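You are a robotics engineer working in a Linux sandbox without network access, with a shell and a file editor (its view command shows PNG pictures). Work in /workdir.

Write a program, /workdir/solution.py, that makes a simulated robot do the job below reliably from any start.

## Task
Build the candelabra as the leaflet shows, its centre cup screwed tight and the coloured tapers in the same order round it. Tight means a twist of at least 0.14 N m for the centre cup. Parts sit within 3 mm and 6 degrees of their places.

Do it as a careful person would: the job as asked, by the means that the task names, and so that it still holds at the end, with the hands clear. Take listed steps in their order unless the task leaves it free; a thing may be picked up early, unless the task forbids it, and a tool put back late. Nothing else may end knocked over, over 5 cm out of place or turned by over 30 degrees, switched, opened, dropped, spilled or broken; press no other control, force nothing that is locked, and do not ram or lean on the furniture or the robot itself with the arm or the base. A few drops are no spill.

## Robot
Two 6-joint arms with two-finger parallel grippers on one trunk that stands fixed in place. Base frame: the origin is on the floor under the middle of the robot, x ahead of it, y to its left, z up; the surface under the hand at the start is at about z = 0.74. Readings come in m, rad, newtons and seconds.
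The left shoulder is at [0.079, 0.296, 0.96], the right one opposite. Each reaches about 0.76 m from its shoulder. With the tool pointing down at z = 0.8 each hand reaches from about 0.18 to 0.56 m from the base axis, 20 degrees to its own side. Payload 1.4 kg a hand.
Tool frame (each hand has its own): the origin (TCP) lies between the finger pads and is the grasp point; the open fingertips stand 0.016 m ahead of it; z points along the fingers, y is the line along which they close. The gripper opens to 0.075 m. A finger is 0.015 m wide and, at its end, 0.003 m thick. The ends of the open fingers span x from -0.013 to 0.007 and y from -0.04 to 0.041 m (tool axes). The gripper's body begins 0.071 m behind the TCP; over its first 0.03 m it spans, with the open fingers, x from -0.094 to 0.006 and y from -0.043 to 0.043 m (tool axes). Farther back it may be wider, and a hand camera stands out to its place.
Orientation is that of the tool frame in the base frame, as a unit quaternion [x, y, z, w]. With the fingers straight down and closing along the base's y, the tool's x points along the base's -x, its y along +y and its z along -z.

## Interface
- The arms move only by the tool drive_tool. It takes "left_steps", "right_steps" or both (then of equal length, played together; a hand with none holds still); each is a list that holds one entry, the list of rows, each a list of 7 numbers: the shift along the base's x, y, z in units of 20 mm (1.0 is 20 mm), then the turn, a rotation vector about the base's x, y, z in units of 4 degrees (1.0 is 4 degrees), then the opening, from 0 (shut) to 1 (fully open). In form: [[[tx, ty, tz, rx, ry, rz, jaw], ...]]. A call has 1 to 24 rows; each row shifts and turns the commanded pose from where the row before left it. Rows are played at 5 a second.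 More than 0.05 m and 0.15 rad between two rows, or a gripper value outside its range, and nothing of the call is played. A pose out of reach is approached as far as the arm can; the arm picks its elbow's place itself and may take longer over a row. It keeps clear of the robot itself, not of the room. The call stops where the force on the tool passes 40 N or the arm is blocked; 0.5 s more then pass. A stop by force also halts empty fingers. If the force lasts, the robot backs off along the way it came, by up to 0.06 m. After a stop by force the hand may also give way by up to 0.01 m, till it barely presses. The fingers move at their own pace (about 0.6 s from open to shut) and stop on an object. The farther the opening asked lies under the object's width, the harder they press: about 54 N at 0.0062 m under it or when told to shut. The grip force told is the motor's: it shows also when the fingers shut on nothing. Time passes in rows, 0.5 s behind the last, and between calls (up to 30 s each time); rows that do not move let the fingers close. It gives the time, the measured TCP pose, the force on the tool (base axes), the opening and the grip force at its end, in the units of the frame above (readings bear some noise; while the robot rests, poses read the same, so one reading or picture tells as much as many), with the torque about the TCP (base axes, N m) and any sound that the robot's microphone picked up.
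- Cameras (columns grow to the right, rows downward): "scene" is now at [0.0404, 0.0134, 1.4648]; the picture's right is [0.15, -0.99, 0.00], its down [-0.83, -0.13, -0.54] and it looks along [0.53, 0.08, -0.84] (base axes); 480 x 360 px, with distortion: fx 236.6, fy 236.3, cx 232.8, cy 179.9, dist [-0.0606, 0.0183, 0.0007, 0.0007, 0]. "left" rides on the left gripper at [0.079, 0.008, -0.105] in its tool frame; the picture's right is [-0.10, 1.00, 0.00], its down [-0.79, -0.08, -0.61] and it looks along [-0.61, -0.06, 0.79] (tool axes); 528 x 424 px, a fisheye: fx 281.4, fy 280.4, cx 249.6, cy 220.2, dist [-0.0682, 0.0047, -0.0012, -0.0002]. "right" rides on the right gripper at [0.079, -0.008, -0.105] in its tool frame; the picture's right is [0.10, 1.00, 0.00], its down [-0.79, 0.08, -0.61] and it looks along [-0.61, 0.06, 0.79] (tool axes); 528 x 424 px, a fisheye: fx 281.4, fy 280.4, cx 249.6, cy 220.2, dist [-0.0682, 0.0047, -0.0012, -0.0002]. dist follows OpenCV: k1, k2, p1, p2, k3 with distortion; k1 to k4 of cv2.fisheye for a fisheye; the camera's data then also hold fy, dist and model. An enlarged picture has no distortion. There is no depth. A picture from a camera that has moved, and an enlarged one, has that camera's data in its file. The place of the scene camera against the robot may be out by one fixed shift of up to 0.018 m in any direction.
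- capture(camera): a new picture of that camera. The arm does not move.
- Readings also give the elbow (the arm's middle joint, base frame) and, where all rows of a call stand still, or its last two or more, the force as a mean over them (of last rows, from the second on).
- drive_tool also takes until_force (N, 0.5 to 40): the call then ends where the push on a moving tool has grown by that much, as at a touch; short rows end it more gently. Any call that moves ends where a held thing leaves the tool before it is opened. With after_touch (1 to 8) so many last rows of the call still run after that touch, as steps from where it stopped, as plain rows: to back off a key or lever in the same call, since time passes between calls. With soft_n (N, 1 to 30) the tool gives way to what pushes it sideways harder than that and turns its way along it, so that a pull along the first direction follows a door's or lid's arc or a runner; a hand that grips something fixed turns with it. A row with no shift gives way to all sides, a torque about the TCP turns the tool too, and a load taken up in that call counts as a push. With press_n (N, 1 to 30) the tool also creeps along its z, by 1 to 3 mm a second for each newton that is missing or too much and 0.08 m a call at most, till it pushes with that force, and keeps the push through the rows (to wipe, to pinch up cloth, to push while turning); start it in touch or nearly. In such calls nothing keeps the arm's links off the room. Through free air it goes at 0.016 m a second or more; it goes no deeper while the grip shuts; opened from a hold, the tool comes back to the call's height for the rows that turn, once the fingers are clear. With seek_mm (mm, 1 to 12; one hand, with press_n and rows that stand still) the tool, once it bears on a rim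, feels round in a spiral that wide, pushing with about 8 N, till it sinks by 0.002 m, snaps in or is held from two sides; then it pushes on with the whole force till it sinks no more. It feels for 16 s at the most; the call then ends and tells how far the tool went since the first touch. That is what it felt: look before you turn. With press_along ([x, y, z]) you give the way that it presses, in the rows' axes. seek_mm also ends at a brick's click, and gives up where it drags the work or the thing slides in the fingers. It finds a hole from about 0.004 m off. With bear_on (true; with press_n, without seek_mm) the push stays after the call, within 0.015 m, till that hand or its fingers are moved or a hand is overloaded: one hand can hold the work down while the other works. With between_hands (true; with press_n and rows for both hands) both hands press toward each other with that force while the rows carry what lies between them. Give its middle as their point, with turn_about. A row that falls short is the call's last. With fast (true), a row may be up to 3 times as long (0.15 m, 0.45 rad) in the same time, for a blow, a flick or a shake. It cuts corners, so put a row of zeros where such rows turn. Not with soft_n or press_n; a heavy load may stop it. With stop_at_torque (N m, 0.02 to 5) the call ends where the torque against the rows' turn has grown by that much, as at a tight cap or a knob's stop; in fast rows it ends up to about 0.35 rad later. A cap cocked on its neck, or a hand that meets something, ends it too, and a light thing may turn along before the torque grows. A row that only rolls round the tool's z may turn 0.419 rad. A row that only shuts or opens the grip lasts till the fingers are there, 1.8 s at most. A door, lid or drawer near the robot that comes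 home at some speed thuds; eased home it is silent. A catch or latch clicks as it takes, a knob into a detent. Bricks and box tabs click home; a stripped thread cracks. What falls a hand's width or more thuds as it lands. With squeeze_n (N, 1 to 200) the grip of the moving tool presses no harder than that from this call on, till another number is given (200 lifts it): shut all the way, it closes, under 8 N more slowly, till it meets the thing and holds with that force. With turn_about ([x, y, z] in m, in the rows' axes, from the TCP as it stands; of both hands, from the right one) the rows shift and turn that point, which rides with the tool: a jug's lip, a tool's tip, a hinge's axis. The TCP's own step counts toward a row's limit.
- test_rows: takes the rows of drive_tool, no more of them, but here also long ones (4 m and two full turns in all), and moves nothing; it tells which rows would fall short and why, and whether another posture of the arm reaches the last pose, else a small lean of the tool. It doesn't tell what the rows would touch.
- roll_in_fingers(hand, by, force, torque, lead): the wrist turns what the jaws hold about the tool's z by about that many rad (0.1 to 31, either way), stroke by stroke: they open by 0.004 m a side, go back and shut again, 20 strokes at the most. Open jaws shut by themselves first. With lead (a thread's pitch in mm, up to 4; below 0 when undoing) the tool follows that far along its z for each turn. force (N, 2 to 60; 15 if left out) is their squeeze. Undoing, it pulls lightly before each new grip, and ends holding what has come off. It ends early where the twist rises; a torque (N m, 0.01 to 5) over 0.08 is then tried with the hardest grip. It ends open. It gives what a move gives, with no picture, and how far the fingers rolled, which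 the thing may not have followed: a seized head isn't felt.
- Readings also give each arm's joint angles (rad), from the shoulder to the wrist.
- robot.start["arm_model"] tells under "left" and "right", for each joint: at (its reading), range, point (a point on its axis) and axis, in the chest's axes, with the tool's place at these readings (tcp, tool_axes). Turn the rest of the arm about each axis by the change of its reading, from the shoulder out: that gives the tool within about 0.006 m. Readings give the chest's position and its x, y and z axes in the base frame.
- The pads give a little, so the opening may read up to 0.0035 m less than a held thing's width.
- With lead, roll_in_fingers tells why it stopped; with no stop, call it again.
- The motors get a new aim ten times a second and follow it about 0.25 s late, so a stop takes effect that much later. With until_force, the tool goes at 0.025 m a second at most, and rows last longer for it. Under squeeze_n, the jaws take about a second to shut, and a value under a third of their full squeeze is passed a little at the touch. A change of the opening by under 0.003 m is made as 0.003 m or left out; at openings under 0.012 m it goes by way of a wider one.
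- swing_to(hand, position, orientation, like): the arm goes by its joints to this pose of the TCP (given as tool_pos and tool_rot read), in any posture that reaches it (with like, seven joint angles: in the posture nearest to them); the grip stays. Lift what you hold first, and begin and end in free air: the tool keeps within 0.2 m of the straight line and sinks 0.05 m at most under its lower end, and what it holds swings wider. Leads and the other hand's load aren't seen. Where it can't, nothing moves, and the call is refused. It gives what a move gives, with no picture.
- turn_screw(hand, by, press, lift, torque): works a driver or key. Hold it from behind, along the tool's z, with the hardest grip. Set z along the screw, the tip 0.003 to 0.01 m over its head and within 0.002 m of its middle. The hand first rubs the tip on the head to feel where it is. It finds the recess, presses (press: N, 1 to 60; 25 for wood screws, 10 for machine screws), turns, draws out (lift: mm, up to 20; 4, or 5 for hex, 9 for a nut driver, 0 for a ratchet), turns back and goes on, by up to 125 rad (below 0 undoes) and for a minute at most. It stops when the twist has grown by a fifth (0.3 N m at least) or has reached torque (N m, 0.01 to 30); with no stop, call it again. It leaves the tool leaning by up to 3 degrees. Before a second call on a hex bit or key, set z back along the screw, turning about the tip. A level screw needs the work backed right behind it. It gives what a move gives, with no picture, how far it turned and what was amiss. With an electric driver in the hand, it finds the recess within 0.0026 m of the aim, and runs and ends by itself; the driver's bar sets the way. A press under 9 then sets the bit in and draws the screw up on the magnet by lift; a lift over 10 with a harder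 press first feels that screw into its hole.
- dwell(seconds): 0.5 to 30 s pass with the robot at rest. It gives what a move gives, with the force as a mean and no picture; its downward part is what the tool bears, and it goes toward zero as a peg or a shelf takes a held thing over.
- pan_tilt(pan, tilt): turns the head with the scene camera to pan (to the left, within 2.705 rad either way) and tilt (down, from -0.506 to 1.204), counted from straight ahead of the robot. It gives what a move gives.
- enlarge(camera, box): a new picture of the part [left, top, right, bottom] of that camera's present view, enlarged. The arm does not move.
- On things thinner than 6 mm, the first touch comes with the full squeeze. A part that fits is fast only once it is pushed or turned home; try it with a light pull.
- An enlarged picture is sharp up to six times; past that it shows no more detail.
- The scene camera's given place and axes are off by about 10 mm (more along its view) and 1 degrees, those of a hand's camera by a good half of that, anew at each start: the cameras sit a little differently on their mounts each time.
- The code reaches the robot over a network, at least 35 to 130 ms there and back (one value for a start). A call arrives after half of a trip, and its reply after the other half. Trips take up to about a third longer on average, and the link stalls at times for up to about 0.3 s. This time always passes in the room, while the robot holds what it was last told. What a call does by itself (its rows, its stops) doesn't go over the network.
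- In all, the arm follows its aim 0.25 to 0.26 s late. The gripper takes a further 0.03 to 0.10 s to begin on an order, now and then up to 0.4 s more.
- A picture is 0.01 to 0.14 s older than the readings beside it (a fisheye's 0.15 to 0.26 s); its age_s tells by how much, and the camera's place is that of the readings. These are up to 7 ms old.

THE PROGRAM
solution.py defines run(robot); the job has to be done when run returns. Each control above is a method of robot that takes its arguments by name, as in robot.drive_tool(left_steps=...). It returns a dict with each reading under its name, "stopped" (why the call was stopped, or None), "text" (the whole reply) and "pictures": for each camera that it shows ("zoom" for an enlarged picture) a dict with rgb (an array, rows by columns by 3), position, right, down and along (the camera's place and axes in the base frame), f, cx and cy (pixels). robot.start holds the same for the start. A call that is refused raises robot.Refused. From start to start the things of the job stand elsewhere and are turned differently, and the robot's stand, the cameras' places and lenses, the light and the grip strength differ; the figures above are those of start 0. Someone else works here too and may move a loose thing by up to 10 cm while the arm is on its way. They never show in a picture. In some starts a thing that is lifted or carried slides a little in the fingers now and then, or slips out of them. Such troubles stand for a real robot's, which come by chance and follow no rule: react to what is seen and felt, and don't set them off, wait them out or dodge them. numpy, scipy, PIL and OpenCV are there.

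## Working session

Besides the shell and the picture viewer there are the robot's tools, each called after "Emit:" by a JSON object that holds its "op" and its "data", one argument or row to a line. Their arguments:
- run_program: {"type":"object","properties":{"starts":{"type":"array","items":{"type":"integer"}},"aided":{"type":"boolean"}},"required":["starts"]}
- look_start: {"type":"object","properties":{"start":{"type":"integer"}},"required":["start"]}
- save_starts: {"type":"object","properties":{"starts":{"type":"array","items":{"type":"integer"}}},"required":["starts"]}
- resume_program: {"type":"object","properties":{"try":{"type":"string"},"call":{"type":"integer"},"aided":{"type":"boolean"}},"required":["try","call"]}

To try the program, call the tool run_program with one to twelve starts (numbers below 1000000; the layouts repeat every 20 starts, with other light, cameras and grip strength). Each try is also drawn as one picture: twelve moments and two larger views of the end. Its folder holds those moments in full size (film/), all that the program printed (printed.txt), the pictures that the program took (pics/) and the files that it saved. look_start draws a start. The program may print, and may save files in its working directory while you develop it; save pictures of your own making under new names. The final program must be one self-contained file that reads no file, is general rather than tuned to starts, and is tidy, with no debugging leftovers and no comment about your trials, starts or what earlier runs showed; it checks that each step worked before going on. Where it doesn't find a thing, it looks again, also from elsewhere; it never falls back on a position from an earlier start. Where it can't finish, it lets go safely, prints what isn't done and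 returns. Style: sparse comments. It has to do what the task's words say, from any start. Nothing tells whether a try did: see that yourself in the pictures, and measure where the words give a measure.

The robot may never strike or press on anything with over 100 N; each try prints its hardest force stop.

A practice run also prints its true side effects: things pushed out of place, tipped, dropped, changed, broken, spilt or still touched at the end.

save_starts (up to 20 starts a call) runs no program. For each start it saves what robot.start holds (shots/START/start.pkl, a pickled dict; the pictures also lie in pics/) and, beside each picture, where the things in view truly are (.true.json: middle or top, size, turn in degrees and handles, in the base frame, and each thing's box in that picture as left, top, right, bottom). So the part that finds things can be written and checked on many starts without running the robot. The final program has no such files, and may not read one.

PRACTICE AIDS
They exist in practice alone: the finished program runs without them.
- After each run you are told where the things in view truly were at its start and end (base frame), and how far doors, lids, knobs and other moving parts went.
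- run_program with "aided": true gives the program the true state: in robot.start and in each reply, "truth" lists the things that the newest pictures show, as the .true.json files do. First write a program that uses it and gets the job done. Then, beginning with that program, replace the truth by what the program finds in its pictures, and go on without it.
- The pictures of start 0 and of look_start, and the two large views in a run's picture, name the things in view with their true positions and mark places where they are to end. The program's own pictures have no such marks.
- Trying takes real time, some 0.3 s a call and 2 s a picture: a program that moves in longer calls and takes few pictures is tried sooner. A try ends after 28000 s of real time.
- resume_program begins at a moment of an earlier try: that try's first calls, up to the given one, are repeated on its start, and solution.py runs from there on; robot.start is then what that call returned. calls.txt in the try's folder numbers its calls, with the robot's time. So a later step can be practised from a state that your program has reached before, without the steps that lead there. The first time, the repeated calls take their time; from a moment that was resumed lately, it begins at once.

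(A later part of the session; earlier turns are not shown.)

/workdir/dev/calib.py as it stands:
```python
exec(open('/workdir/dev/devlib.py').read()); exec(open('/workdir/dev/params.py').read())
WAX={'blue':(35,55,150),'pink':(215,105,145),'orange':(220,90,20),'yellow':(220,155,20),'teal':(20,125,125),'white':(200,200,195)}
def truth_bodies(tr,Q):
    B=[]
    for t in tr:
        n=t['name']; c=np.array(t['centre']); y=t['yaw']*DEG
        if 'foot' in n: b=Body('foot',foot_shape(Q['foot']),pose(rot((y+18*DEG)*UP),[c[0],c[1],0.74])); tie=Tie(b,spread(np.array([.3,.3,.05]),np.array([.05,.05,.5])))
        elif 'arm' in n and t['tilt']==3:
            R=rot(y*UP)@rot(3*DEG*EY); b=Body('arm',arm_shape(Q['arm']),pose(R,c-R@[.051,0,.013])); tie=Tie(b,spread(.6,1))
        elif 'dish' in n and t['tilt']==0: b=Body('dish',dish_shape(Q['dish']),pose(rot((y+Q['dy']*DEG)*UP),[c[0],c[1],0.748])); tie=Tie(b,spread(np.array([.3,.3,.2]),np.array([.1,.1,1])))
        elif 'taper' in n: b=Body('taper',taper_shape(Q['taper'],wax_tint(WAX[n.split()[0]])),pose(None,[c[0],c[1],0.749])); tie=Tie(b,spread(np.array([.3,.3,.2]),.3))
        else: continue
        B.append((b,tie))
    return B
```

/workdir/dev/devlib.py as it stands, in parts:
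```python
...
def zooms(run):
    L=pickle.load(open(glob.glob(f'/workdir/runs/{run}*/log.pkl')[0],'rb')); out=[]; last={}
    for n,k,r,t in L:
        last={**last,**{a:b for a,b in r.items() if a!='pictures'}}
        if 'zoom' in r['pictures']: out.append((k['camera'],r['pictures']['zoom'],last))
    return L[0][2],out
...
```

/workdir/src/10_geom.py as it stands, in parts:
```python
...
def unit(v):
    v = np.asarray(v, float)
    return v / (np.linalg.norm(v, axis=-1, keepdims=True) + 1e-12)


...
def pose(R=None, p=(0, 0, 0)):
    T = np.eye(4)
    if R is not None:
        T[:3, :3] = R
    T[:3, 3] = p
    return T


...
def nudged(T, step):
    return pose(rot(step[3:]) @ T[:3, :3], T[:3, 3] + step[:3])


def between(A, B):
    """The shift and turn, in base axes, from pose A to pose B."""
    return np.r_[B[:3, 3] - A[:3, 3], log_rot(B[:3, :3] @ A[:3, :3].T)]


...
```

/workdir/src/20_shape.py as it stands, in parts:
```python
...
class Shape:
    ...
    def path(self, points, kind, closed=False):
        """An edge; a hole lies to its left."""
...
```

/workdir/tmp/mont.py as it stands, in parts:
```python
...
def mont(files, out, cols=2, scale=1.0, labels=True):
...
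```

```bash
cd /workdir && ls runs runs/006_start2 runs/006_start2/pics shots/3 start0/pics pics; cat solution.py; cat tmp/mont.py; python3 -c "
import pickle;print(pickle.load(open('tmp/Q.pkl','rb')));print(pickle.load(open('tmp/handq.pkl','rb')))
s=pickle.load(open('shots/3/start.pkl','rb'));print(s.keys());print(s['arm_model']); print(s['text'])"
```

```text
pics:

runs:
002_start1
003_start2
004_start2
005_start12
005_start13
005_start14
005_start7
006_start2

runs/006_start2:
calls.txt
film
film.png
log.pkl
pics
printed.txt
solution.py

runs/006_start2/pics:
000_left.json
000_left.png
000_right.json
000_right.png
000_scene.json
000_scene.png
001_scene.json
001_scene.png
004_zoom.json
004_zoom.png
007_zoom.json
007_zoom.png
009_zoom.json
009_zoom.png
011_zoom.json
011_zoom.png
014_zoom.json
014_zoom.png
016_zoom.json
016_zoom.png
018_zoom.json
018_zoom.png
021_zoom.json
021_zoom.png
023_zoom.json
023_zoom.png
026_zoom.json
026_zoom.png
028_zoom.json
028_zoom.png
033_zoom.json
033_zoom.png
035_zoom.json
035_zoom.png
037_zoom.json
037_zoom.png
043_zoom.json
043_zoom.png
046_zoom.json
046_zoom.png
054_zoom.json
054_zoom.png
056_zoom.json
056_zoom.png

shots/3:
pics
start.pkl

start0/pics:
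000_left.json
000_left.png
000_right.json
000_right.png
000_scene.json
000_scene.png
import numpy as np, cv2, pickle, time, math
from scipy.spatial.transform import Rotation as Rot
np.set_printoptions(precision=4, suppress=True, linewidth=160)
def unit(v):
    v=np.asarray(v,float); return v/np.linalg.norm(v)
def rotv(v): return cv2.Rodrigues(np.asarray(v,float))[0]
def logr(R): return Rot.from_matrix(R).as_rotvec()
def pose(R,p):
    T=np.eye(4); T[:3,:3]=R; T[:3,3]=p; return T
def tool_R(yaw, pitch, roll=0):
    R0=np.array([[-1.,0,0],[0,1,0],[0,0,-1]])
    return rotv([0,0,yaw])@rotv([0,-pitch,0])@R0@rotv([0,0,roll])
class Rig:
    def __init__(s, robot):
        s.r=robot; s.last=dict(robot.start); s.log=[('start',{},robot.start,0)]
        s.jaw={'left':1.,'right':1.}
    def call(s,name,**k):
        t=time.time()
        try: r=getattr(s.r,name)(**k)
        except s.r.Refused as e:
            print('refused',name,e); return None
        s.log.append((name,k,r,time.time()-t))
        if 'left_tool_pos' in r or 'right_tool_pos' in r: s.last.update(r)
        return r
    def T(s,h):
        return pose(Rot.from_quat(s.last[h+'_tool_rot']).as_matrix(), s.last[h+'_tool_pos'])
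    def rows(s,h,dp,dr=(0,0,0),n=None,jaw=None,step=0.03,rstep=0.12,still=0,**k):
        if jaw is not None: s.jaw[h]=jaw
        dp=np.asarray(dp,float); dr=np.asarray(dr,float)
        n=n or max(1,int(math.ceil(max(np.linalg.norm(dp)/step,np.linalg.norm(dr)/rstep))))
        rows=[list(dp/n/0.02)+list(np.degrees(dr)/n/4)+[s.jaw[h]]]*n+[[0]*6+[s.jaw[h]]]*still
        rows=[[float(x) for x in r] for r in rows]
        for i in range(0,len(rows),24):
            r=s.call('drive_tool',**{h+'_steps':[rows[i:i+24]]},**k)
            if r is None or r['stopped']: print('STOP',r and r['stopped']); break
        return r
    def go(s,h,p,R=None,**k):
        T=s.T(h)
        return s.rows(h,np.asarray(p)-T[:3,3], (0,0,0) if R is None else logr(R@T[:3,:3].T),**k)
    def zoom(s,cam,box): return s.call('enlarge',camera=cam,box=[int(round(b)) for b in box])
    def save(s): pickle.dump(s.log,open('log.pkl','wb'))
def cam_R(p): return np.array([p['right'],p['down'],p['along']]).T
def project(p,X):
    c=(np.atleast_2d(X)-p['position'])@cam_R(p)
    x=c[:,:2]/c[:,2:3]
    if p.get('model')=='fisheye':
        r=np.hypot(c[:,0],c[:,1])+1e-12; th=np.arctan2(r,c[:,2]); k=p['dist']
        x=c[:,:2]/r[:,None]*(th*(1+k[0]*th**2+k[1]*th**4+k[2]*th**6+k[3]*th**8))[:,None]
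    elif p.get('model')=='radial':
        r2=(x**2).sum(1); k=p['dist']; x=x*(1+k[0]*r2+k[1]*r2**2)[:,None]
    return x*[p['f'],p.get('fy',p['f'])]+[p['cx'],p['cy']]
def box_at(p,X,w):
    u,v=project(p,X)[0]; H,W=p['rgb'].shape[:2]; h=w*H/W
    u=min(max(u,w/2),W-w/2); v=min(max(v,h/2),H-h/2)
    return [u-w/2,v-h/2,u+w/2,v+h/2]
def park(g):
    for h,sg in (('left',1),('right',-1)):
        a=1.1*sg
        g.go(h,[0.06+0.24*math.cos(a),0.3*sg+0.24*math.sin(a),1.0],tool_R(a,0),step=0.045,rstep=0.14)
def run(robot):
    g=Rig(robot); h='left'
    def show(tag,h='left'):
        T=g.T(h); print(tag, T[:3,3], np.degrees(logr(T[:3,:3]@tool_R(0,0).T)).round(1), g.last[h+'_contact_force'], g.last[h+'_torque'], g.last[h+'_gripper_width'], g.last[h+'_finger_force'])
    r=g.call('capture',camera='scene'); sc=r['pictures']['scene']
    B=[130,110,370,303]
    # gripper from the scene camera
    g.go(h,[0.30,0.12,1.05],tool_R(-1.4,1.45,0),step=0.04); g.go(h,[0.30,0.12,1.05],tool_R(-1.4,1.45,0))
    g.zoom('scene',box_at(sc,[0.29,0.19,1.05],220))
    g.go(h,[0.30,0.12,1.05],tool_R(-1.4,1.45,1.0)); g.zoom('scene',box_at(sc,[0.29,0.19,1.05],220))
    g.go(h,[0.30,0.12,1.05],tool_R(-1.4,1.45,-0.55)); g.zoom('scene',box_at(sc,[0.29,0.19,1.05],220))
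    g.rows(h,[0,0,0],jaw=0); g.zoom('scene',box_at(sc,[0.29,0.19,1.05],220))
    g.go(h,[0.30,0.12,1.05],tool_R(-1.4,1.45,1.0)); g.zoom('scene',box_at(sc,[0.29,0.19,1.05],220))
    g.go(h,[0.30,0.18,1.0],tool_R(-0.6,0.3,0)); show('closed'); g.zoom(h,B)
    g.rows(h,[0,0,0],jaw=0.4); show('.4'); g.zoom(h,B)
    g.rows(h,[0,0,0],jaw=1); g.zoom(h,B)
    # views of the centre cup and rack
    g.go(h,[0.40,0.29,0.87],tool_R(0,0.6)); g.zoom(h,B)
    g.go(h,[0.33,0.47,0.88],tool_R(0.1,0.6)); g.zoom(h,[130,60,430,300])
    g.go(h,[0.36,0.40,0.90],tool_R(0.0,0.3)); g.zoom(h,[100,40,400,280])
    g.go(h,[0.40,0.12,0.95],tool_R(-0.55,0.5))
    R=tool_R(-0.55,0.55); c=np.array([0.497,0.048,0.812])-0.008*R[:,1]+[0,0,0.012]
    g.go(h,c-0.07*R[:,2]+[0,0,0.01],R); g.go(h,c-0.07*R[:,2]+[0,0,0.01],R); show('pre'); g.zoom(h,B)
    g.go(h,c,R,step=0.01); show('in'); g.zoom(h,B)
    g.rows(h,[0,0,0],jaw=0); show('shut'); g.zoom(h,B)
    g.rows(h,[-0.05,0.03,0],step=0.005); show('pull'); g.rows(h,[-0.05,0.03,0],step=0.005); show('pull')
    g.rows(h,[0,0,0],[0,0,0.7],rstep=0.05); show('turn'); g.zoom(h,B)
    g.rows(h,[0,0,0.03],step=0.005); show('lift');g.rows(h,[0,0,0.02],step=0.005); show('lift'); g.zoom(h,B); g.rows(h,[0,0,-0.05],step=0.005); show('down')
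    g.rows(h,[0,0,0],jaw=1); show('open'); g.rows(h,[0,0,0.1]); g.go(h,[0.27,0.45,1.0],tool_R(0.5,0))
    h='right'
    g.go(h,[0.36,-0.24,0.84],tool_R(0.1,0.35)); g.zoom(h,B)
    g.go(h,[0.46,-0.22,0.89],tool_R(0.1,0.7)); g.zoom(h,[100,70,400,310])
    g.rows(h,[-0.1,0,0.1])
    g.save()
import sys, cv2, numpy as np
def mont(files, out, cols=2, scale=1.0, labels=True):
    ims=[]
    for f in files:
        im=cv2.imread(f) if isinstance(f,str) else f
        if scale!=1: im=cv2.resize(im,None,fx=scale,fy=scale,interpolation=cv2.INTER_CUBIC if scale>1 else cv2.INTER_AREA)
        im=im.copy()
        if labels and isinstance(f,str): cv2.putText(im,f.split('/')[-1][:-4],(4,16),0,0.5,(0,255,255),1)
        ims.append(im)
    h=max(i.shape[0] for i in ims); w=max(i.shape[1] for i in ims)
    rows=(len(ims)+cols-1)//cols
    M=np.zeros((rows*h,cols*w,3),np.uint8)
    for k,i in enumerate(ims):
        M[k//cols*h:k//cols*h+i.shape[0],k%cols*w:k%cols*w+i.shape[1]]=i
    cv2.imwrite(out,M)
if __name__=='__main__':
    mont(sys.argv[4:],sys.argv[1],int(sys.argv[2]),float(sys.argv[3]))
{'foot': {'sr': np.float64(26.03074340512713), 'sz': np.float64(24.4197602121329), 'kr': 14, 'kz': 50, 'hr': np.float64(32.074780208715694), 'h0': np.float64(63.745794963815186), 'h1': np.float64(87.55552725184575), 'br': np.float64(8.996649900977891), 'bz': np.float64(98.08135655009292), 'tr': np.float64(3.3821030492284807), 'tz': np.float64(108.15220804434233), 'so': np.float64(19.99728501628679), 'sw': np.float64(5.023214113510963), 'mz': np.float64(24.530051061481334), 'mr': np.float64(72.0274823155228)}, 'arm': {'ten': 5, 'tl': 20, 'b0': np.float64(4.0000629840425255), 'bw': np.float64(4.6775504961683945), 'b1': np.float64(16.04065327555653), 'bh': np.float64(9.624493964430147), 'tz0': np.float64(5.445402446357576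), 'tz1': np.float64(4.310616686184847), 'tz2': np.float64(3.30976421094497), 'tz3': np.float64(0.930728482524177), 'tz4': np.float64(-2.3684874768734843), 'tz5': np.float64(-5.27223559245425), 'tz6': np.float64(-5.823415601613571), 'tz7': np.float64(-3.3741996643020644), 'tx1': np.float64(82.72219917429153), 'tx2': np.float64(86.68175112232977), 'tx3': np.float64(89.0), 'tr': np.float64(3.5327429286415457), 'cx': np.float64(88.47724617852523), 'cz': 17, 'fr': np.float64(18.3919409629325), 'f0': np.float64(21.9595572804103), 'f1': np.float64(25.703688513029938), 'r0': np.float64(14.236047991539124), 'r1': np.float64(13.431629389514587), 'top': np.float64(45.11873549494565), 'ri': np.float64(10.80543572705373)}, 'dish': {'hr': np.float64(14.043785769546405), 'r0': np.float64(26.501263981202968), 'r1': np.float64(27.476381622722826), 'r2': np.float64(25.338156863482688), 'h': np.float64(10.722019679365989), 'fl': np.float64(0.023879464927049135), 'dep': np.float64(0.8708332591063517)}, 'taper': {'r0': np.float64(10.120212793534625), 'z1': np.float64(58.45996959693224), 'r2': np.float64(9.172356035398654), 'z2': np.float64(97.12961835245282), 'r3': np.float64(1.7156956525395182), 'z3': np.float64(106.41403849051363)}, 'dy': 0}
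({'xh0': np.float64(4.642344429709899), 'xl0': np.float64(-5.596588871619592), 'g0': np.float64(0.2335460442661777), 't0': np.float64(2.920653591235393), 'u0': np.float64(-0.012434333631026112), 'xh1': np.float64(7.000793981709075), 'xl1': np.float64(-14.53670694162475), 'g1': np.float64(-0.370907147904747), 't1': np.float64(3.3027020654719417), 'u1': np.float64(3.4279995109136094), 'xh2': np.float64(5.497668442377333), 'xl2': np.float64(-26.526818666051245), 'g2': np.float64(0.24430254510800103), 't2': np.float64(6.79875802863406), 'u2': np.float64(5.519429766303634), 'xh3': np.float64(7.122834393091656), 'xl3': np.float64(-37.87368562431752), 'g3': np.float64(0.7067036065649411), 't3': np.float64(10.825760334352825), 'u3': np.float64(11.045837029068757), 'xh4': np.float64(6.377761063674604), 'xl4': np.float64(-51.09818979651148), 'g4': np.float64(1.2316339169033452), 't4': np.float64(19.023618406528147), 'u4': np.float64(19.52032645489181), 'xh5': np.float64(8.552092358843579), 'xl5': np.float64(-87.96480397698532), 'g5': np.float64(3.578408722383829), 't5': np.float64(22.497507870915396), 'u5': np.float64(24.602416524307007), 'xh6': np.float64(4.4652322462381), 'xl6': np.float64(-92.2786795693835), 'g6': np.float64(3.339395875591483), 't6': np.float64(23.416145343959556), 'u6': np.float64(22.1814227381842)}, {'left': array([[-9.77445521e-02, -7.86905637e-01, -6.09282792e-01,
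         7.91046883e-02],
       [ 9.95211537e-01, -7.72848972e-02, -5.98418093e-02,
         8.08950472e-03],
       [ 1.49922404e-06, -6.12214474e-01,  7.90691746e-01,
        -1.05212310e-01],
       [ 0.00000000e+00,  0.00000000e+00,  0.00000000e+00,
         1.00000000e+00]]), 'right': array([[ 9.79531047e-02, -7.86896732e-01, -6.09260799e-01,
         7.91795953e-02],
       [ 9.95191026e-01,  7.75185406e-02,  5.98807021e-02,
        -8.27193926e-03],
       [ 1.09079234e-04, -6.12196381e-01,  7.90705748e-01,
        -1.05667179e-01],
       [ 0.00000000e+00,  0.00000000e+00,  0.00000000e+00,
         1.00000000e+00]])})
dict_keys(['stopped', 'text', 't', 'left_tool_pos', 'left_tool_rot', 'left_contact_force', 'left_torque', 'left_gripper_width', 'left_finger_force', 'left_joint angles', 'left_elbow', 'right_tool_pos', 'right_tool_rot', 'right_contact_force', 'right_torque', 'right_gripper_width', 'right_finger_force', 'right_joint angles', 'right_elbow', 'chest position', 'chest axes', 'head pan, tilt', 'pictures', 'arm_model'])
{'left': {'at': [0.54437, 0.27157, 0.0, 1.5331, 1.32942, 1.56329, 0.54018], 'range': [[-2.58309, 3.01942], [-1.53589, 2.05949], [0.0, 0.0], [0.03491, 3.05433], [-1.53589, 1.53589], [0.03491, 3.10669], [-2.05949, 2.05949]], 'point': [[0.06, 0.3, -0.0409], [0.0771, 0.2896, 0.0], [0.0771, 0.2896, 0.0], [0.1377, 0.2529, 0.2543], [0.3534, 0.1223, 0.2559], [0.3877, 0.1016, 0.1822], [0.354, 0.1217, 0.1466]], 'axis': [[0.0, 0.0, -1.0], [0.5179, 0.8554, 0.0], [0.0, 0.0, 0.0], [0.5179, 0.8554, 0.0], [0.5179, 0.8554, 0.0], [0.8554, -0.5179, 0.0075], [-0.0025, 0.0103, 0.9999]], 'slides': [False, False, False, False, False, False, False], 'tcp': [0.3103, 0.1205, 0.0155], 'tool_axes': [[-1.0, 0.0042, -0.0026], [0.0042, 0.9999, -0.0103], [0.0025, -0.0103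, -0.9999]]}, 'right': {'at': [-0.68452, 0.09006, 0.0, 1.67464, 1.37148, 1.57516, -0.68155], 'range': [[-2.58309, 3.01942], [-1.53589, 2.05949], [0.0, 0.0], [0.03491, 3.05433], [-1.53589, 1.53589], [0.03491, 3.10669], [-2.05949, 2.05949]], 'point': [[0.06, -0.3, -0.0409], [0.0755, -0.3126, 0.0], [0.0755, -0.3126, 0.0], [0.0939, -0.3276, 0.2629], [0.2891, -0.487, 0.2746], [0.32, -0.5122, 0.2008], [0.2894, -0.4875, 0.1653]], 'axis': [[0.0, 0.0, 1.0], [0.6324, 0.7747, 0.0], [0.0, 0.0, 0.0], [0.6324, 0.7747, 0.0], [0.6324, 0.7747, 0.0], [-0.7747, 0.6323, -0.0055], [0.0015, -0.0068, -1.0]], 'slides': [False, False, False, False, False, False, False], 'tcp': [0.2456, -0.4882, 0.0342], 'tool_axes': [[-1.0, 0.003, -0.0015], [0.003, 1.0, -0.0068], [0.0015, -0.0068, -1.0]]}}
t: 0.0
left_tool_pos: [0.3103, 0.1204, 0.9755]
left_tool_rot: [0.002, 1.0, -0.005, 0.001]
left_contact_force: [0.2, -0.2, 0.3]
left_torque: [-0.02, -0.04, -0.01]
left_gripper_width: 0.0749
left_finger_force: 0.1
left_joint angles: [0.545, 0.272, 0.0, 1.532, 1.33, 1.564, 0.541]
left_elbow: [0.138, 0.2531, 1.2141]
right_tool_pos: [0.2455, -0.4882, 0.9941]
right_tool_rot: [0.002, 1.0, -0.003, 0.001]
right_contact_force: [0.2, 0.5, -0.1]
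right_torque: [-0.04, 0.03, -0.02]
right_gripper_width: 0.0749
right_finger_force: 0.1
right_joint angles: [-0.684, 0.091, 0.0, 1.676, 1.372, 1.574, -0.682]
right_elbow: [0.0941, -0.3281, 1.2231]
chest position: [0.0, 0.0, 0.9599]
chest axes: [[1.0, 0.0, 0.0], [0.0, 1.0, 0.0], [0.0, 0.0, 1.0]]
head pan, tilt: [0.026, 0.892]
```

View /workdir/start0/pics/000_scene.png

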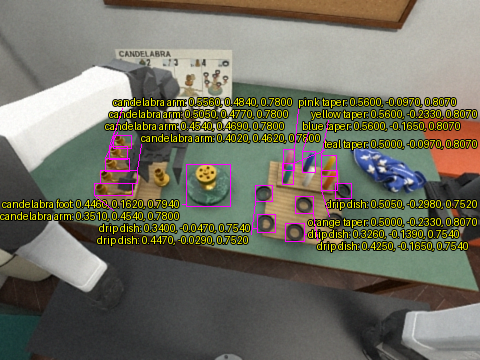

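```bash
cd /workdir && P=runs/006_start2/pics; python3 tmp/mont.py tmp/a.png 3 1.0 $P/023_zoom.png $P/026_zoom.png $P/028_zoom.png $P/033_zoom.png $P/054_zoom.png $P/056_zoom.png; ls runs/005_start7/pics runs/005_start13/pics | head -80 | tr '\n' ' '
```

```text
runs/005_start13/pics: 000_left.json 000_left.png 000_right.json 000_right.png 000_scene.json 000_scene.png 005_scene.json 005_scene.png 006_zoom.json 006_zoom.png 007_zoom.json 007_zoom.png 008_zoom.json 008_zoom.png 009_zoom.json 009_zoom.png 010_zoom.json 010_zoom.png 011_zoom.json 011_zoom.png 012_zoom.json 012_zoom.png  runs/005_start7/pics: 000_left.json 000_left.png 000_right.json 000_right.png 000_scene.json 000_scene.png 005_scene.json 005_scene.png 006_zoom.json 006_zoom.png 007_zoom.json 007_zoom.png 008_zoom.json 008_zoom.png 009_zoom.json 009_zoom.png 010_zoom.json 010_zoom.png 011_zoom.json 011_zoom.png 
```

View /workdir/tmp/a.png

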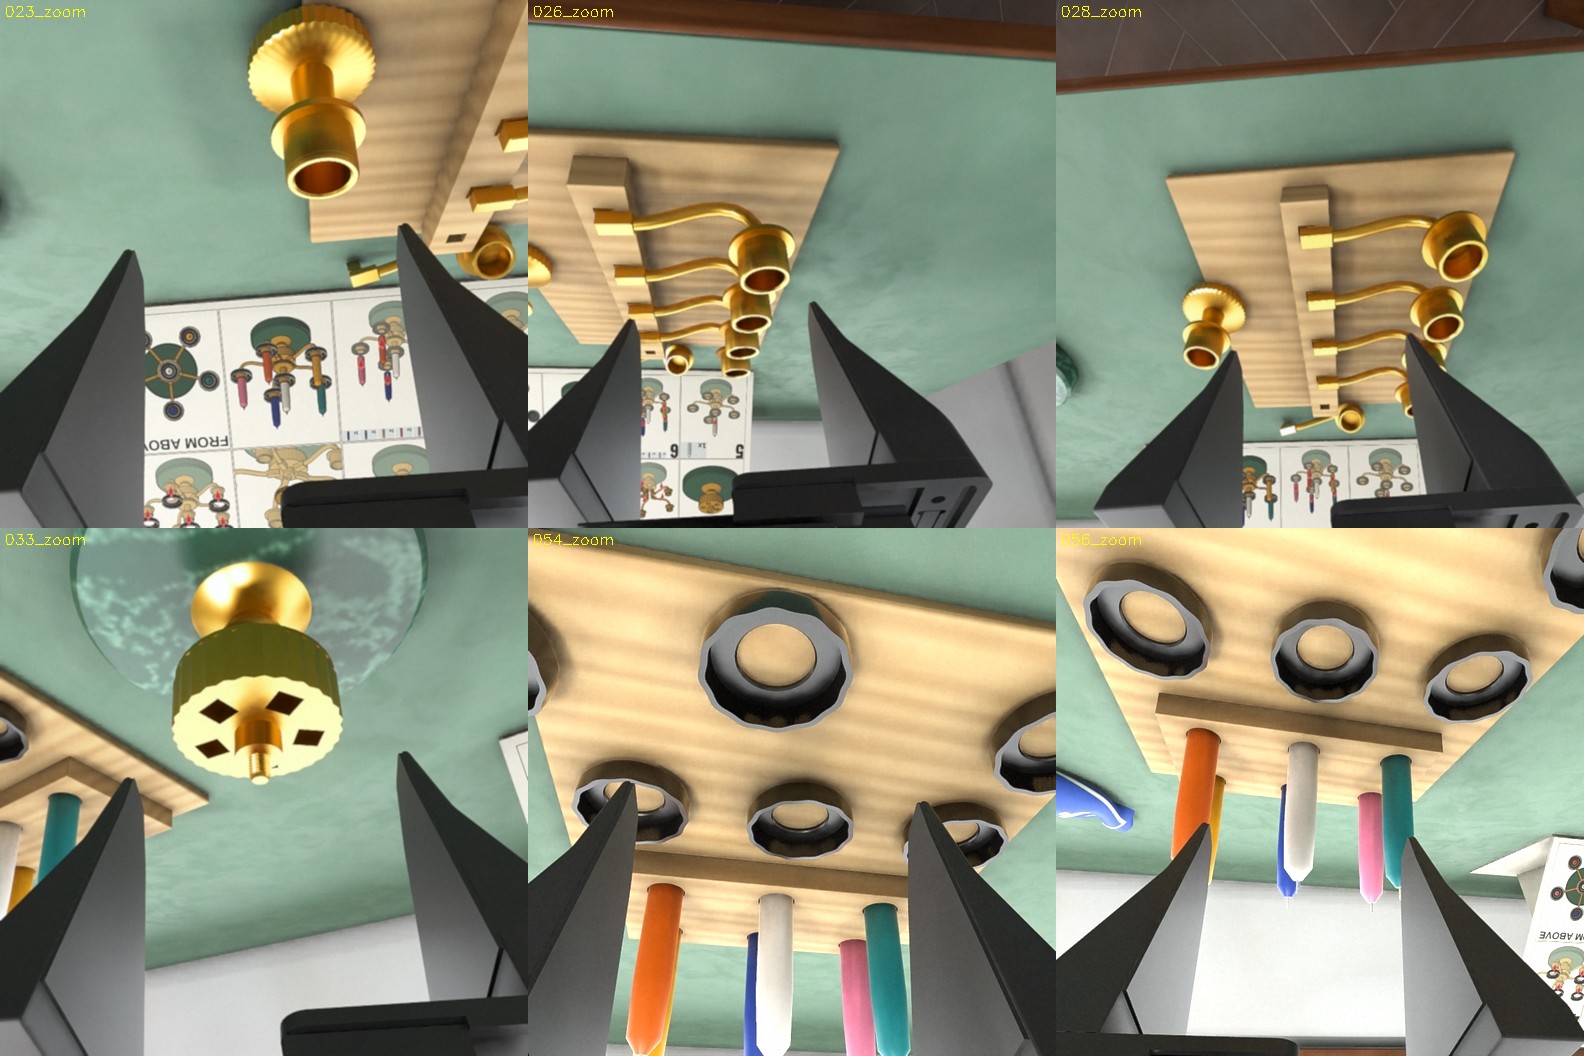

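```bash
cd /workdir && cat > tmp/t.py <<'EOF'
exec(open('/workdir/dev/devlib.py').read())
L=pickle.load(open('runs/004_start2/log.pkl','rb'))
S=L[0][2]; M=S['arm_model']['left']
at=np.array(M['at']); P=np.array(M['point']); A=np.array(M['axis'])
def fk(q):
    T=np.eye(4)
    for i in range(7):
        if i==2: continue
        R=rot(unit(A[i])*(q[i]-at[i])); T=T@pose(R,P[i]-R@P[i])
    return pose(None,S['chest position'])@T@pose(Rotation.from_matrix(np.array(M['tool_axes']).T).as_matrix(),M['tcp'])
def rd(r): return pose(Rotation.from_quat(r['left_tool_rot']).as_matrix(),r['left_tool_pos'])
def jac(q):
    T=fk(q); return np.array([between(T,fk(q+1e-5*np.eye(7)[i]))/1e-5 for i in (0,1,3,4,5,6)]).T
def ik(T,q):
    q=q.copy()
    for _ in range(20): q[[0,1,3,4,5,6]]+=np.linalg.solve(jac(q),between(fk(q),T))
    return q
C=rd(S); q=np.array(S['left_joint angles']); qc=ik(C,q); qp=q
for n,k,r,t in L[1:]:
    if n!='drive_tool' : continue
    if 'left_steps' not in k: continue
    rows=np.array(k['left_steps'][0])
    for w in rows: C=nudged(C,np.r_[w[:3]*.02,w[3:6]*4*DEG])
    q=np.array(r['left_joint angles']); qc0=qc; qc=ik(C,q); qm=ik(rd(r),q)
    I=[0,1,3,4,5,6]
    print(len(rows),'dc',((qc-qc0)[I]*1e3).round(0),'dq',((q-qp)[I]*1e3).round(0),'lag',((qc-q)[I]*1e3).round(0),'fk',(between(fk(q),rd(r))*1e3).round(1)[:3], r['stopped'] or '',[x for x in k if 'steps' not in x]); qp=q
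print({k:v for k,v in L[3][2].items() if k!='pictures'})
for n,k,r,t in L:
    if r['pictures']: print({a:b for a,b in list(r['pictures'].values())[0].items() if a!='rgb'}); 
    if n=='enlarge': break
EOF
python3 tmp/t.py
```

```text
1 dc [0. 0. 0. 0. 0. 0.] dq [0. 0. 0. 0. 0. 0.] lag [-0. -2.  2. -1.  1. -0.] fk [ 0.1  0.  -0. ]  []
1 dc [0. 0. 0. 0. 0. 0.] dq [0. 0. 0. 0. 0. 0.] lag [-0. -2.  2. -1.  1. -0.] fk [ 0.1  0.  -0. ]  []
1 dc [0. 0. 0. 0. 0. 0.] dq [0. 0. 0. 0. 0. 0.] lag [-0. -2.  2. -1.  1. -0.] fk [ 0.1  0.  -0. ]  []
1 dc [0. 0. 0. 0. 0. 0.] dq [0. 0. 0. 0. 0. 0.] lag [-0. -2.  2. -1.  1. -0.] fk [ 0.1  0.  -0. ]  []
1 dc [ 2.  3. -4.  0.  0.  2.] dq [4. 0. 0. 0. 0. 0.] lag [-3.  2. -2. -1.  1.  1.] fk [-0.1  0.3  0.1]  []
1 dc [ 2.  3. -4.  0.  0.  2.] dq [-2.  0.  0. -2.  0.  0.] lag [ 1.  5. -6.  1.  1.  3.] fk [-0.2 -0.1  0.2]  []
1 dc [ 2.  3. -4.  0.  0.  2.] dq [2. 0. 0. 2. 0. 0.] lag [ 1.  8. -9. -0.  1.  5.] fk [-0.   0.3 -0. ]  []
1 dc [ 2.  3. -4.  0.  0.  2.] dq [ 0.  2. -1.  0.  0.  1.] lag [  2.  10. -12.   0.   1.   5.] fk [ 0.1 -0.1  0.1]  []
1 dc [ 2.  3. -4.  0.  0.  2.] dq [ 1.  3. -2. -2.  0.  0.] lag [  3.  10. -14.   3.   1.   7.] fk [0.2 0.1 0.1]  []
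1 dc [ 2.  3. -4.  0.  0.  2.] dq [ 0.  4. -4.  0.  0.  0.] lag [  5.   9. -13.   3.   1.   9.] fk [-0.2 -0.   0. ]  []
1 dc [-2. -3.  4. -0. -0. -2.] dq [0. 0. 0. 0. 0. 0.] lag [  3.   6. -10.   3.   1.   7.] fk [-0.2  0.1  0. ]  []
1 dc [-2. -3.  4. -0. -0. -2.] dq [-1.  0.  0.  0.  0.  0.] lag [ 2.  3. -6.  2.  1.  5.] fk [-0.1  0.1  0.1]  []
1 dc [-2. -3.  4. -0. -0. -2.] dq [0. 0. 0. 0. 0. 0.] lag [ 1. -1. -2.  2.  1.  4.] fk [-0.1  0.1  0.1]  []
1 dc [-2. -3.  4. -0. -0. -2.] dq [-4.  0.  0.  2.  0. -1.] lag [ 3. -4.  1. -1.  1.  3.] fk [0.5 0.  0.5]  []
1 dc [-2. -3.  4. -0. -0. -2.] dq [ 2.  0. -1. -2.  0.  0.] lag [-1. -7.  6.  1.  1.  1.] fk [-0.3  0.1  0.3]  []
1 dc [-2. -3.  4. -0. -0. -2.] dq [-2.  0.  0.  2.  0.  0.] lag [ -0. -11.  10.  -1.   1.  -0.] fk [0.2 0.2 0.3]  []
1 dc [-3.  2. -2.  0. -0. -3.] dq [-2.  0.  0.  0.  0. -2.] lag [-1. -9.  8. -1.  1. -1.] fk [-0.1  0.3  0.1]  []
1 dc [-3.  2. -2.  0. -0. -3.] dq [-1.  0.  0.  0.  0.  0.] lag [-3. -7.  5. -1.  1. -4.] fk [-0.   0.2 -0. ]  []
1 dc [-3.  2. -2.  0. -0. -3.] dq [-4.  0.  0. -2.  0. -4.] lag [-2. -5.  3.  1.  1. -3.] fk [-0.2 -0.2  0.3]  []
1 dc [-3.  2. -2.  0. -0. -3.] dq [-3.  0.  0.  0.  0. -3.] lag [-2. -3.  1.  1.  0. -3.] fk [-0.4  0.3  0.3]  []
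1 dc [-3.  2. -2.  0. -0. -3.] dq [-4.  0.  0.  0.  0. -2.] lag [-1. -1. -1.  1.  0. -4.] fk [ 0.4 -0.2 -0.2]  []
1 dc [ 0.  1. -5.  4.  0.  0.] dq [2. 0. 0. 2. 0. 0.] lag [-3. -0. -6.  4.  0. -4.] fk [ 0.4  0.3 -0.3]  []
1 dc [ 0.  1. -5.  4.  0.  0.] dq [ 0.  0. -4.  1.  0.  0.] lag [-3.  0. -7.  7.  0. -4.] fk [-0.1 -0.1 -0.1]  []
1 dc [ 0.  1. -5.  4.  0.  0.] dq [ 0.  0. -3.  6.  0.  0.] lag [-3.  1. -8.  5.  0. -4.] fk [0.1 0.5 0.1]  []
1 dc [-0.  1. -5.  4.  0. -0.] dq [ 0.  1. -9.  5.  0.  0.] lag [-3.  1. -4.  4.  0. -4.] fk [ 0.  -0.   0.2]  []
1 dc [ 0.  1. -5.  4.  0.  0.] dq [ 0.  0. -7.  7.  0.  0.] lag [-3.  1. -2.  1.  0. -4.] fk [ 0.2  0.1 -0. ]  []
1 dc [ 0. -1.  5. -4.  0.  0.] dq [ 0.  0.  0. -2.  0.  0.] lag [-3.  1.  3. -1.  0. -4.] fk [-0.2  0.4  0.2]  []
1 dc [ 0. -1.  5. -4.  0.  0.] dq [ 0. -1.  0. -2.  0.  0.] lag [-3.  1.  8. -3.  0. -4.] fk [-0.3  0.1 -0. ]  []
1 dc [-0. -1.  5. -4.  0. -0.] dq [ 0.  0.  5. -1.  0.  0.] lag [-3.  0.  7. -6.  0. -4.] fk [0.3 0.1 0.3]  []
1 dc [ 0. -1.  5. -4.  0.  0.] dq [0. 0. 0. 0. 0. 0.] lag [ -3.  -0.  12. -10.   0.  -4.] fk [ 0.1 -0.   0.2]  []
1 dc [-0. -1.  5. -4.  0. -0.] dq [ 0.  0.  5. -6.  0.  0.] lag [-3. -1. 12. -9.  0. -4.] fk [-0.2  0.2  0.1]  []
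9 dc [ 549.  164.  285. -737.  -15.  543.] dq [ 541.  152.  287. -733.  -24.  531.] lag [  5.  11.  10. -12.   9.   8.] fk [-0.2  0.   0. ]  []
1 dc [ 0.  0.  0. -0.  0.  0.] dq [0. 1. 0. 0. 0. 0.] lag [  5.  10.  10. -12.   9.   8.] fk [-0.1 -0.2  0.2]  []
1 dc [0. 0. 0. 0. 0. 0.] dq [0. 0. 0. 0. 0. 0.] lag [  5.  10.  10. -12.   9.   8.] fk [-0.1 -0.3  0.1]  []
7 dc [ 481.  -95.   48. -146.  -46. -100.] dq [ 482.  -71.   64. -150.  -27.  -84.] lag [  5. -14.  -6.  -8.  -9.  -8.] fk [0.2 0.1 0.7]  []
{'stopped': None, 'text': "t: 2.2\nleft_tool_pos: [0.2703, 0.4532, 1.0195]\nleft_tool_rot: [-0.001, 1.0, 0.008, 0.001]\nleft_contact_force: [-0.3, 0.6, -0.4]\nleft_mean force: [0.17, -0.42, -0.23]\nleft_torque: [0.01, 0.01, -0.01]\nleft_gripper_width: 0.0749\nleft_finger_force: 0.1\nleft_joint angles: [-0.536, 0.096, 0.0, 1.567, 1.47, 1.583, -0.532]\nleft_elbow: [0.0989, 0.3229, 1.223]\nright_tool_pos: [0.256, -0.4724, 0.9758]\nright_tool_rot: [0.001, 1.0, -0.007, -0.001]\nright_contact_force: [-0.6, -0.3, 0.8]\nright_mean force: [0.09, -0.05, -0.18]\nright_torque: [0.0, 0.07, 0.0]\nright_gripper_width: 0.0749\nright_finger_force: 0.0\nright_joint angles: [-0.616, 0.084, 0.0, 1.756, 1.297, 1.585, -0.613]\nright_elbow: [0.094, -0.3242, 1.223]\nleft joints allow a turn about the tool's z of: [1.571, -2.793]\nchest position: [-0.0, 0.0, 0.9599]\nchest axes: [[1.0, 0.0, 0.0], [0.0, 1.0, 0.0], [0.0, 0.0, 1.0]]\nhead pan, tilt: [0.143, 1.091]", 't': 2.2, 'left_tool_pos': [0.2703, 0.4532, 1.0195], 'left_tool_rot': [-0.001, 1.0, 0.008, 0.001], 'left_contact_force': [-0.3, 0.6, -0.4], 'left_mean force': [0.17, -0.42, -0.23], 'left_torque': [0.01, 0.01, -0.01], 'left_gripper_width': 0.0749, 'left_finger_force': 0.1, 'left_joint angles': [-0.536, 0.096, 0.0, 1.567, 1.47, 1.583, -0.532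], 'left_elbow': [0.0989, 0.3229, 1.223], 'right_tool_pos': [0.256, -0.4724, 0.9758], 'right_tool_rot': [0.001, 1.0, -0.007, -0.001], 'right_contact_force': [-0.6, -0.3, 0.8], 'right_mean force': [0.09, -0.05, -0.18], 'right_torque': [0.0, 0.07, 0.0], 'right_gripper_width': 0.0749, 'right_finger_force': 0.0, 'right_joint angles': [-0.616, 0.084, 0.0, 1.756, 1.297, 1.585, -0.613], 'right_elbow': [0.094, -0.3242, 1.223], "left joints allow a turn about the tool's z of": [1.571, -2.793], 'chest position': [-0.0, 0.0, 0.9599], 'chest axes': [[1.0, 0.0, 0.0], [0.0, 1.0, 0.0], [0.0, 0.0, 1.0]], 'head pan, tilt': [0.143, 1.091]}
{'position': array([0.0322, 0.0113, 1.4574]), 'right': array([ 0.1431, -0.9897,  0.    ]), 'down': array([-0.8776, -0.1269, -0.4622]), 'along': array([ 0.4575,  0.0661, -0.8868]), 'f': 264.4, 'cx': 232.8, 'cy': 179.9, 'fy': 264.1, 'dist': array([-0.0606,  0.0183,  0.0007,  0.0007,  0.    ]), 'model': 'radial', 'age_s': 0.038}
{'position': array([0.3131, 0.3107, 0.9795]), 'right': array([0.1015, 0.9947, 0.0195]), 'down': array([ 0.5656, -0.0738,  0.8213]), 'along': array([ 0.8184, -0.0725, -0.5701]), 'f': 281.4, 'cx': 249.6, 'cy': 220.2, 'fy': 280.4, 'dist': array([-0.0682,  0.0047, -0.0012, -0.0002]), 'model': 'fisheye', 'age_s': 0.238}
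{'position': array([0.0322, 0.0113, 1.4574]), 'right': array([ 0.1427, -0.9898,  0.    ]), 'down': array([-0.8777, -0.1266, -0.4622]), 'along': array([ 0.4575,  0.066 , -0.8868]), 'f': 264.4, 'cx': 232.8, 'cy': 179.9, 'fy': 264.1, 'dist': array([-0.0606,  0.0183,  0.0007,  0.0007,  0.    ]), 'model': 'radial', 'age_s': 0.025}
{'position': array([0.0322, 0.0113, 1.4574]), 'right': array([ 0.1427, -0.9898,  0.    ]), 'down': array([-0.8777, -0.1266, -0.4622]), 'along': array([ 0.4575,  0.066 , -0.8868]), 'f': 753.8, 'cx': 514.3, 'cy': 415.2, 'age_s': 0.051}
```

```bash
cd /workdir && python3 - <<'EOF'
import cv2,sys,pickle,numpy as np
sys.path.insert(0,'tmp')
from mont import mont
ims=[]
for k in range(20):
    s=pickle.load(open(f'shots/{k}/start.pkl','rb')); im=s['pictures']['scene']['rgb'][...,::-1].copy()[40:290,30:450]
    im=np.ascontiguousarray(im); cv2.putText(im,str(k),(4,16),0,0.6,(0,255,255),2); ims.append(im)
mont(ims,'tmp/a.png',4)
EOF
```

```text
(no output)
```

View /workdir/tmp/a.png

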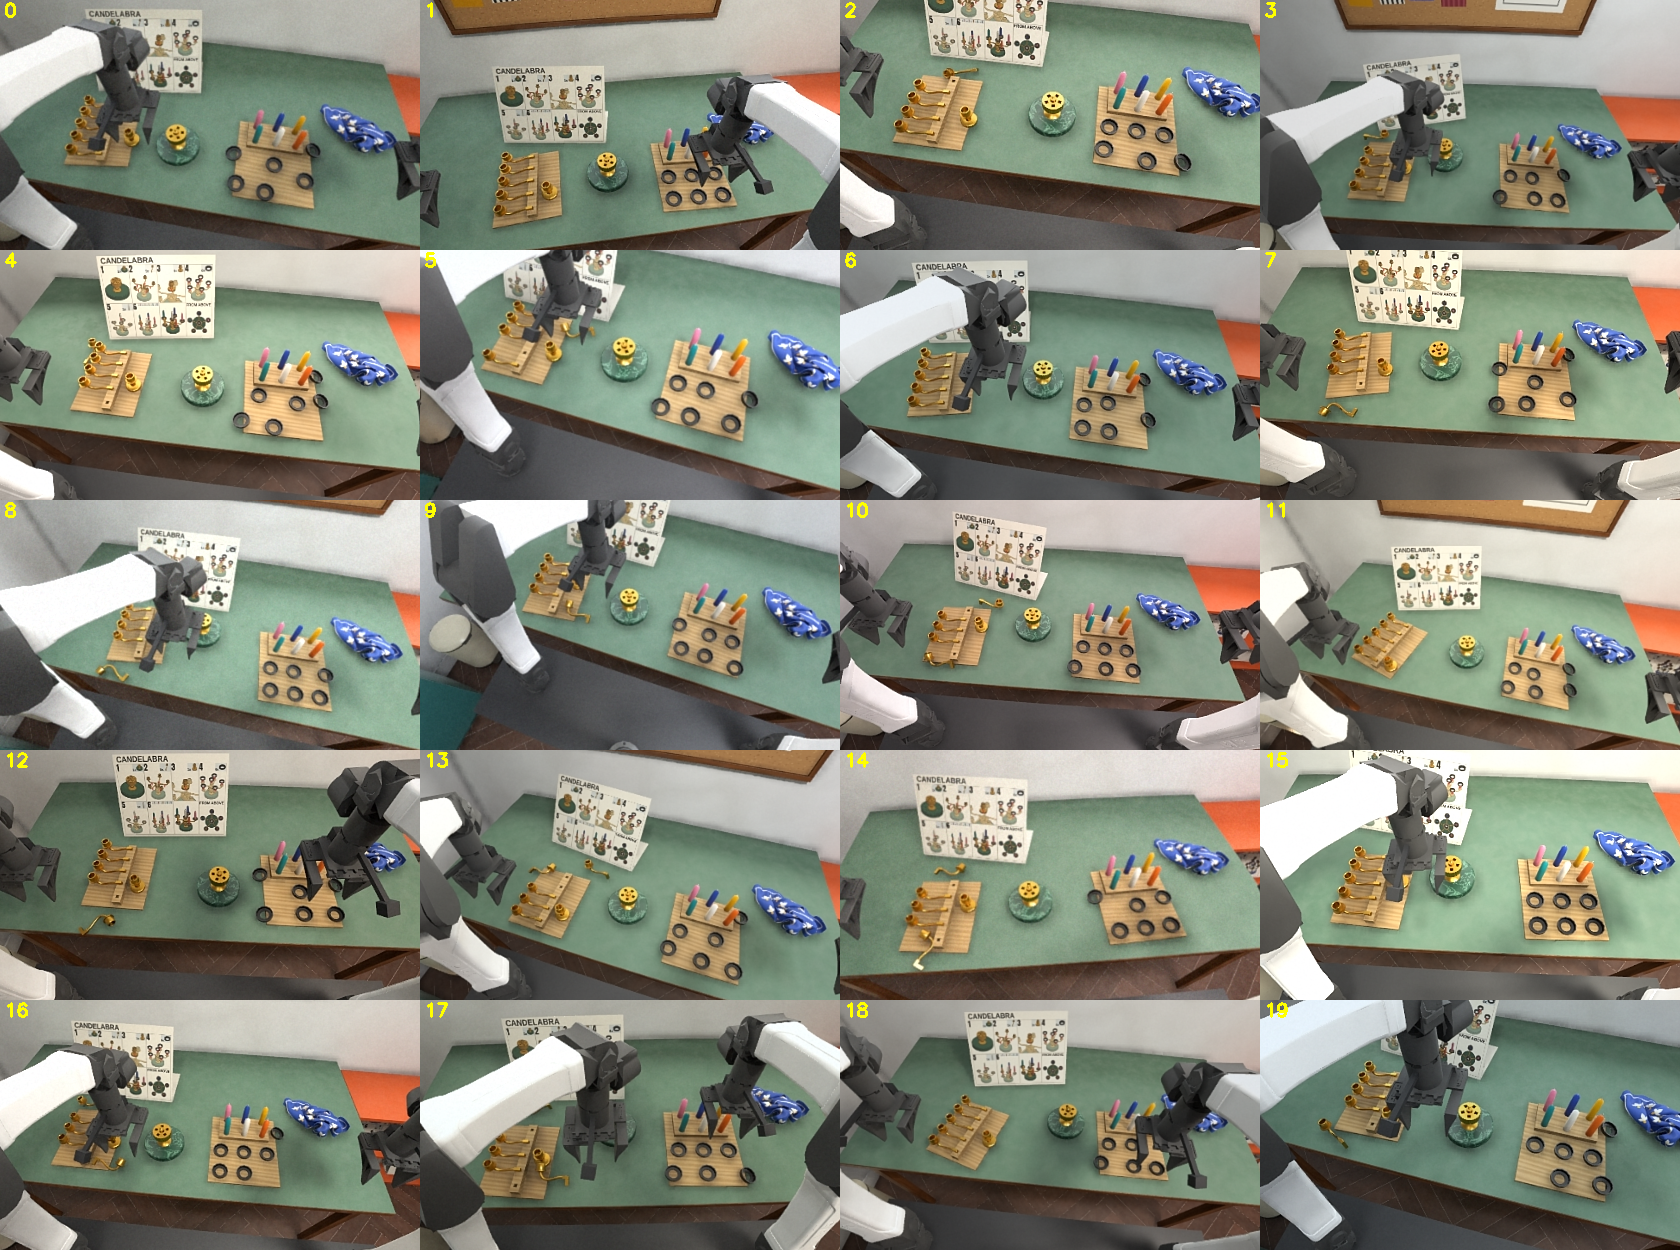

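```bash
cd /workdir && cat tmp/t.py > /dev/null; cat > tmp/t.py <<'EOF'
exec(open('/workdir/dev/calib.py').read())
import json
Q=pickle.load(open('tmp/Q.pkl','rb'))
ims=[]
for run in ('005_start7','005_start12','005_start13','005_start14'):
    S,Z=zooms(run); print(run,[(round(z[1]['f']),z[1]['rgb'].shape[:2]) for z in Z])
    ims+= [Z[2][1]['rgb'][...,::-1],Z[3][1]['rgb'][...,::-1]]
mont(ims,'tmp/a.png',4)
print(json.load(open(glob.glob('shots/7/pics/*scene.true.json')[0])))
EOF
python3 tmp/t.py | cut -c1-1500
```

```text
005_start7 [(654, (358, 480)), (1508, (358, 480)), (658, (358, 480)), (705, (358, 480)), (1613, (358, 480)), (1644, (358, 480))]
005_start12 [(682, (358, 480)), (1562, (358, 480)), (687, (358, 480)), (728, (358, 480)), (1705, (358, 480)), (1732, (358, 480))]
005_start13 [(627, (358, 480)), (1445, (358, 480)), (630, (358, 480)), (683, (358, 480)), (1566, (358, 480)), (1616, (358, 480)), (1558, (358, 480))]
005_start14 [(708, (358, 480)), (1624, (358, 480)), (713, (358, 480)), (752, (358, 480)), (1775, (358, 480)), (1807, (358, 480)), (1796, (358, 480))]
{'time_s': 0.0, 'things': [{'name': 'candelabra foot', 'centre': [0.49, 0.117, 0.794], 'size': [0.15, 0.15, 0.108], 'yaw': 33.0, 'tilt': 0, 'foot_top_z': [0.74, 0.848], 'box': [190, 132, 232, 171]}, {'name': 'candelabra arm', 'centre': [0.278, 0.438, 0.753], 'size': [0.112, 0.037, 0.066], 'yaw': 71.0, 'tilt': 90, 'foot_top_z': [0.727, 0.779], 'box': [88, 193, 128, 207]}, {'name': 'candelabra arm', 'centre': [0.418, 0.438, 0.78], 'size': [0.112, 0.037, 0.066], 'yaw': 100.0, 'tilt': 3, 'foot_top_z': [0.745, 0.816], 'box': [96, 153, 133, 165]}, {'name': 'candelabra arm', 'centre': [0.469, 0.447, 0.78], 'size': [0.112, 0.037, 0.066], 'yaw': 100.0, 'tilt': 3, 'foot_top_z': [0.745, 0.816], 'box': [100, 141,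 135, 153]}, {'name': 'candelabra arm', 'centre': [0.521, 0.456, 0.78], 'size': [0.112, 0.037, 0.066], 'yaw': 100.0, 'tilt': 3, 'foot_top_z': [0.745, 0.816], 'box': [101, 129, 136, 141]}, {'name': 'candelabra arm', 'centre': [0.572, 0.465, 0.78], 'size': [0.112, 0.037, 0.066], 'yaw': 100.0, 'tilt': 3, 'foot_top_z': [0.745, 0.816], 'box': [104, 118, 138, 131]}, {'name': 'drip dish', 'centre': [0.333, -0.083, 0.753], 'size': [0.056, 0.056, 0.013], 'yaw': 152.0, 'tilt': 18, 'foot_top_z': [0.736, 0.771], 'box': [258, 186, 275, 202]}, {'name': 'blue taper', 'centre': [0.558, -0.22, 0.807], 'size': [0.021, 0.021, 0.116], 'yaw': -92.0, 'tilt': 0, 'foot_top_z': [0.749, 0.865], 'box': [301, 121, 314, 141]}, {'name': 'drip dish', 'centre': [0.34, -0.181, 0.754], 'size': [0.056, 0.056, 0.01
```

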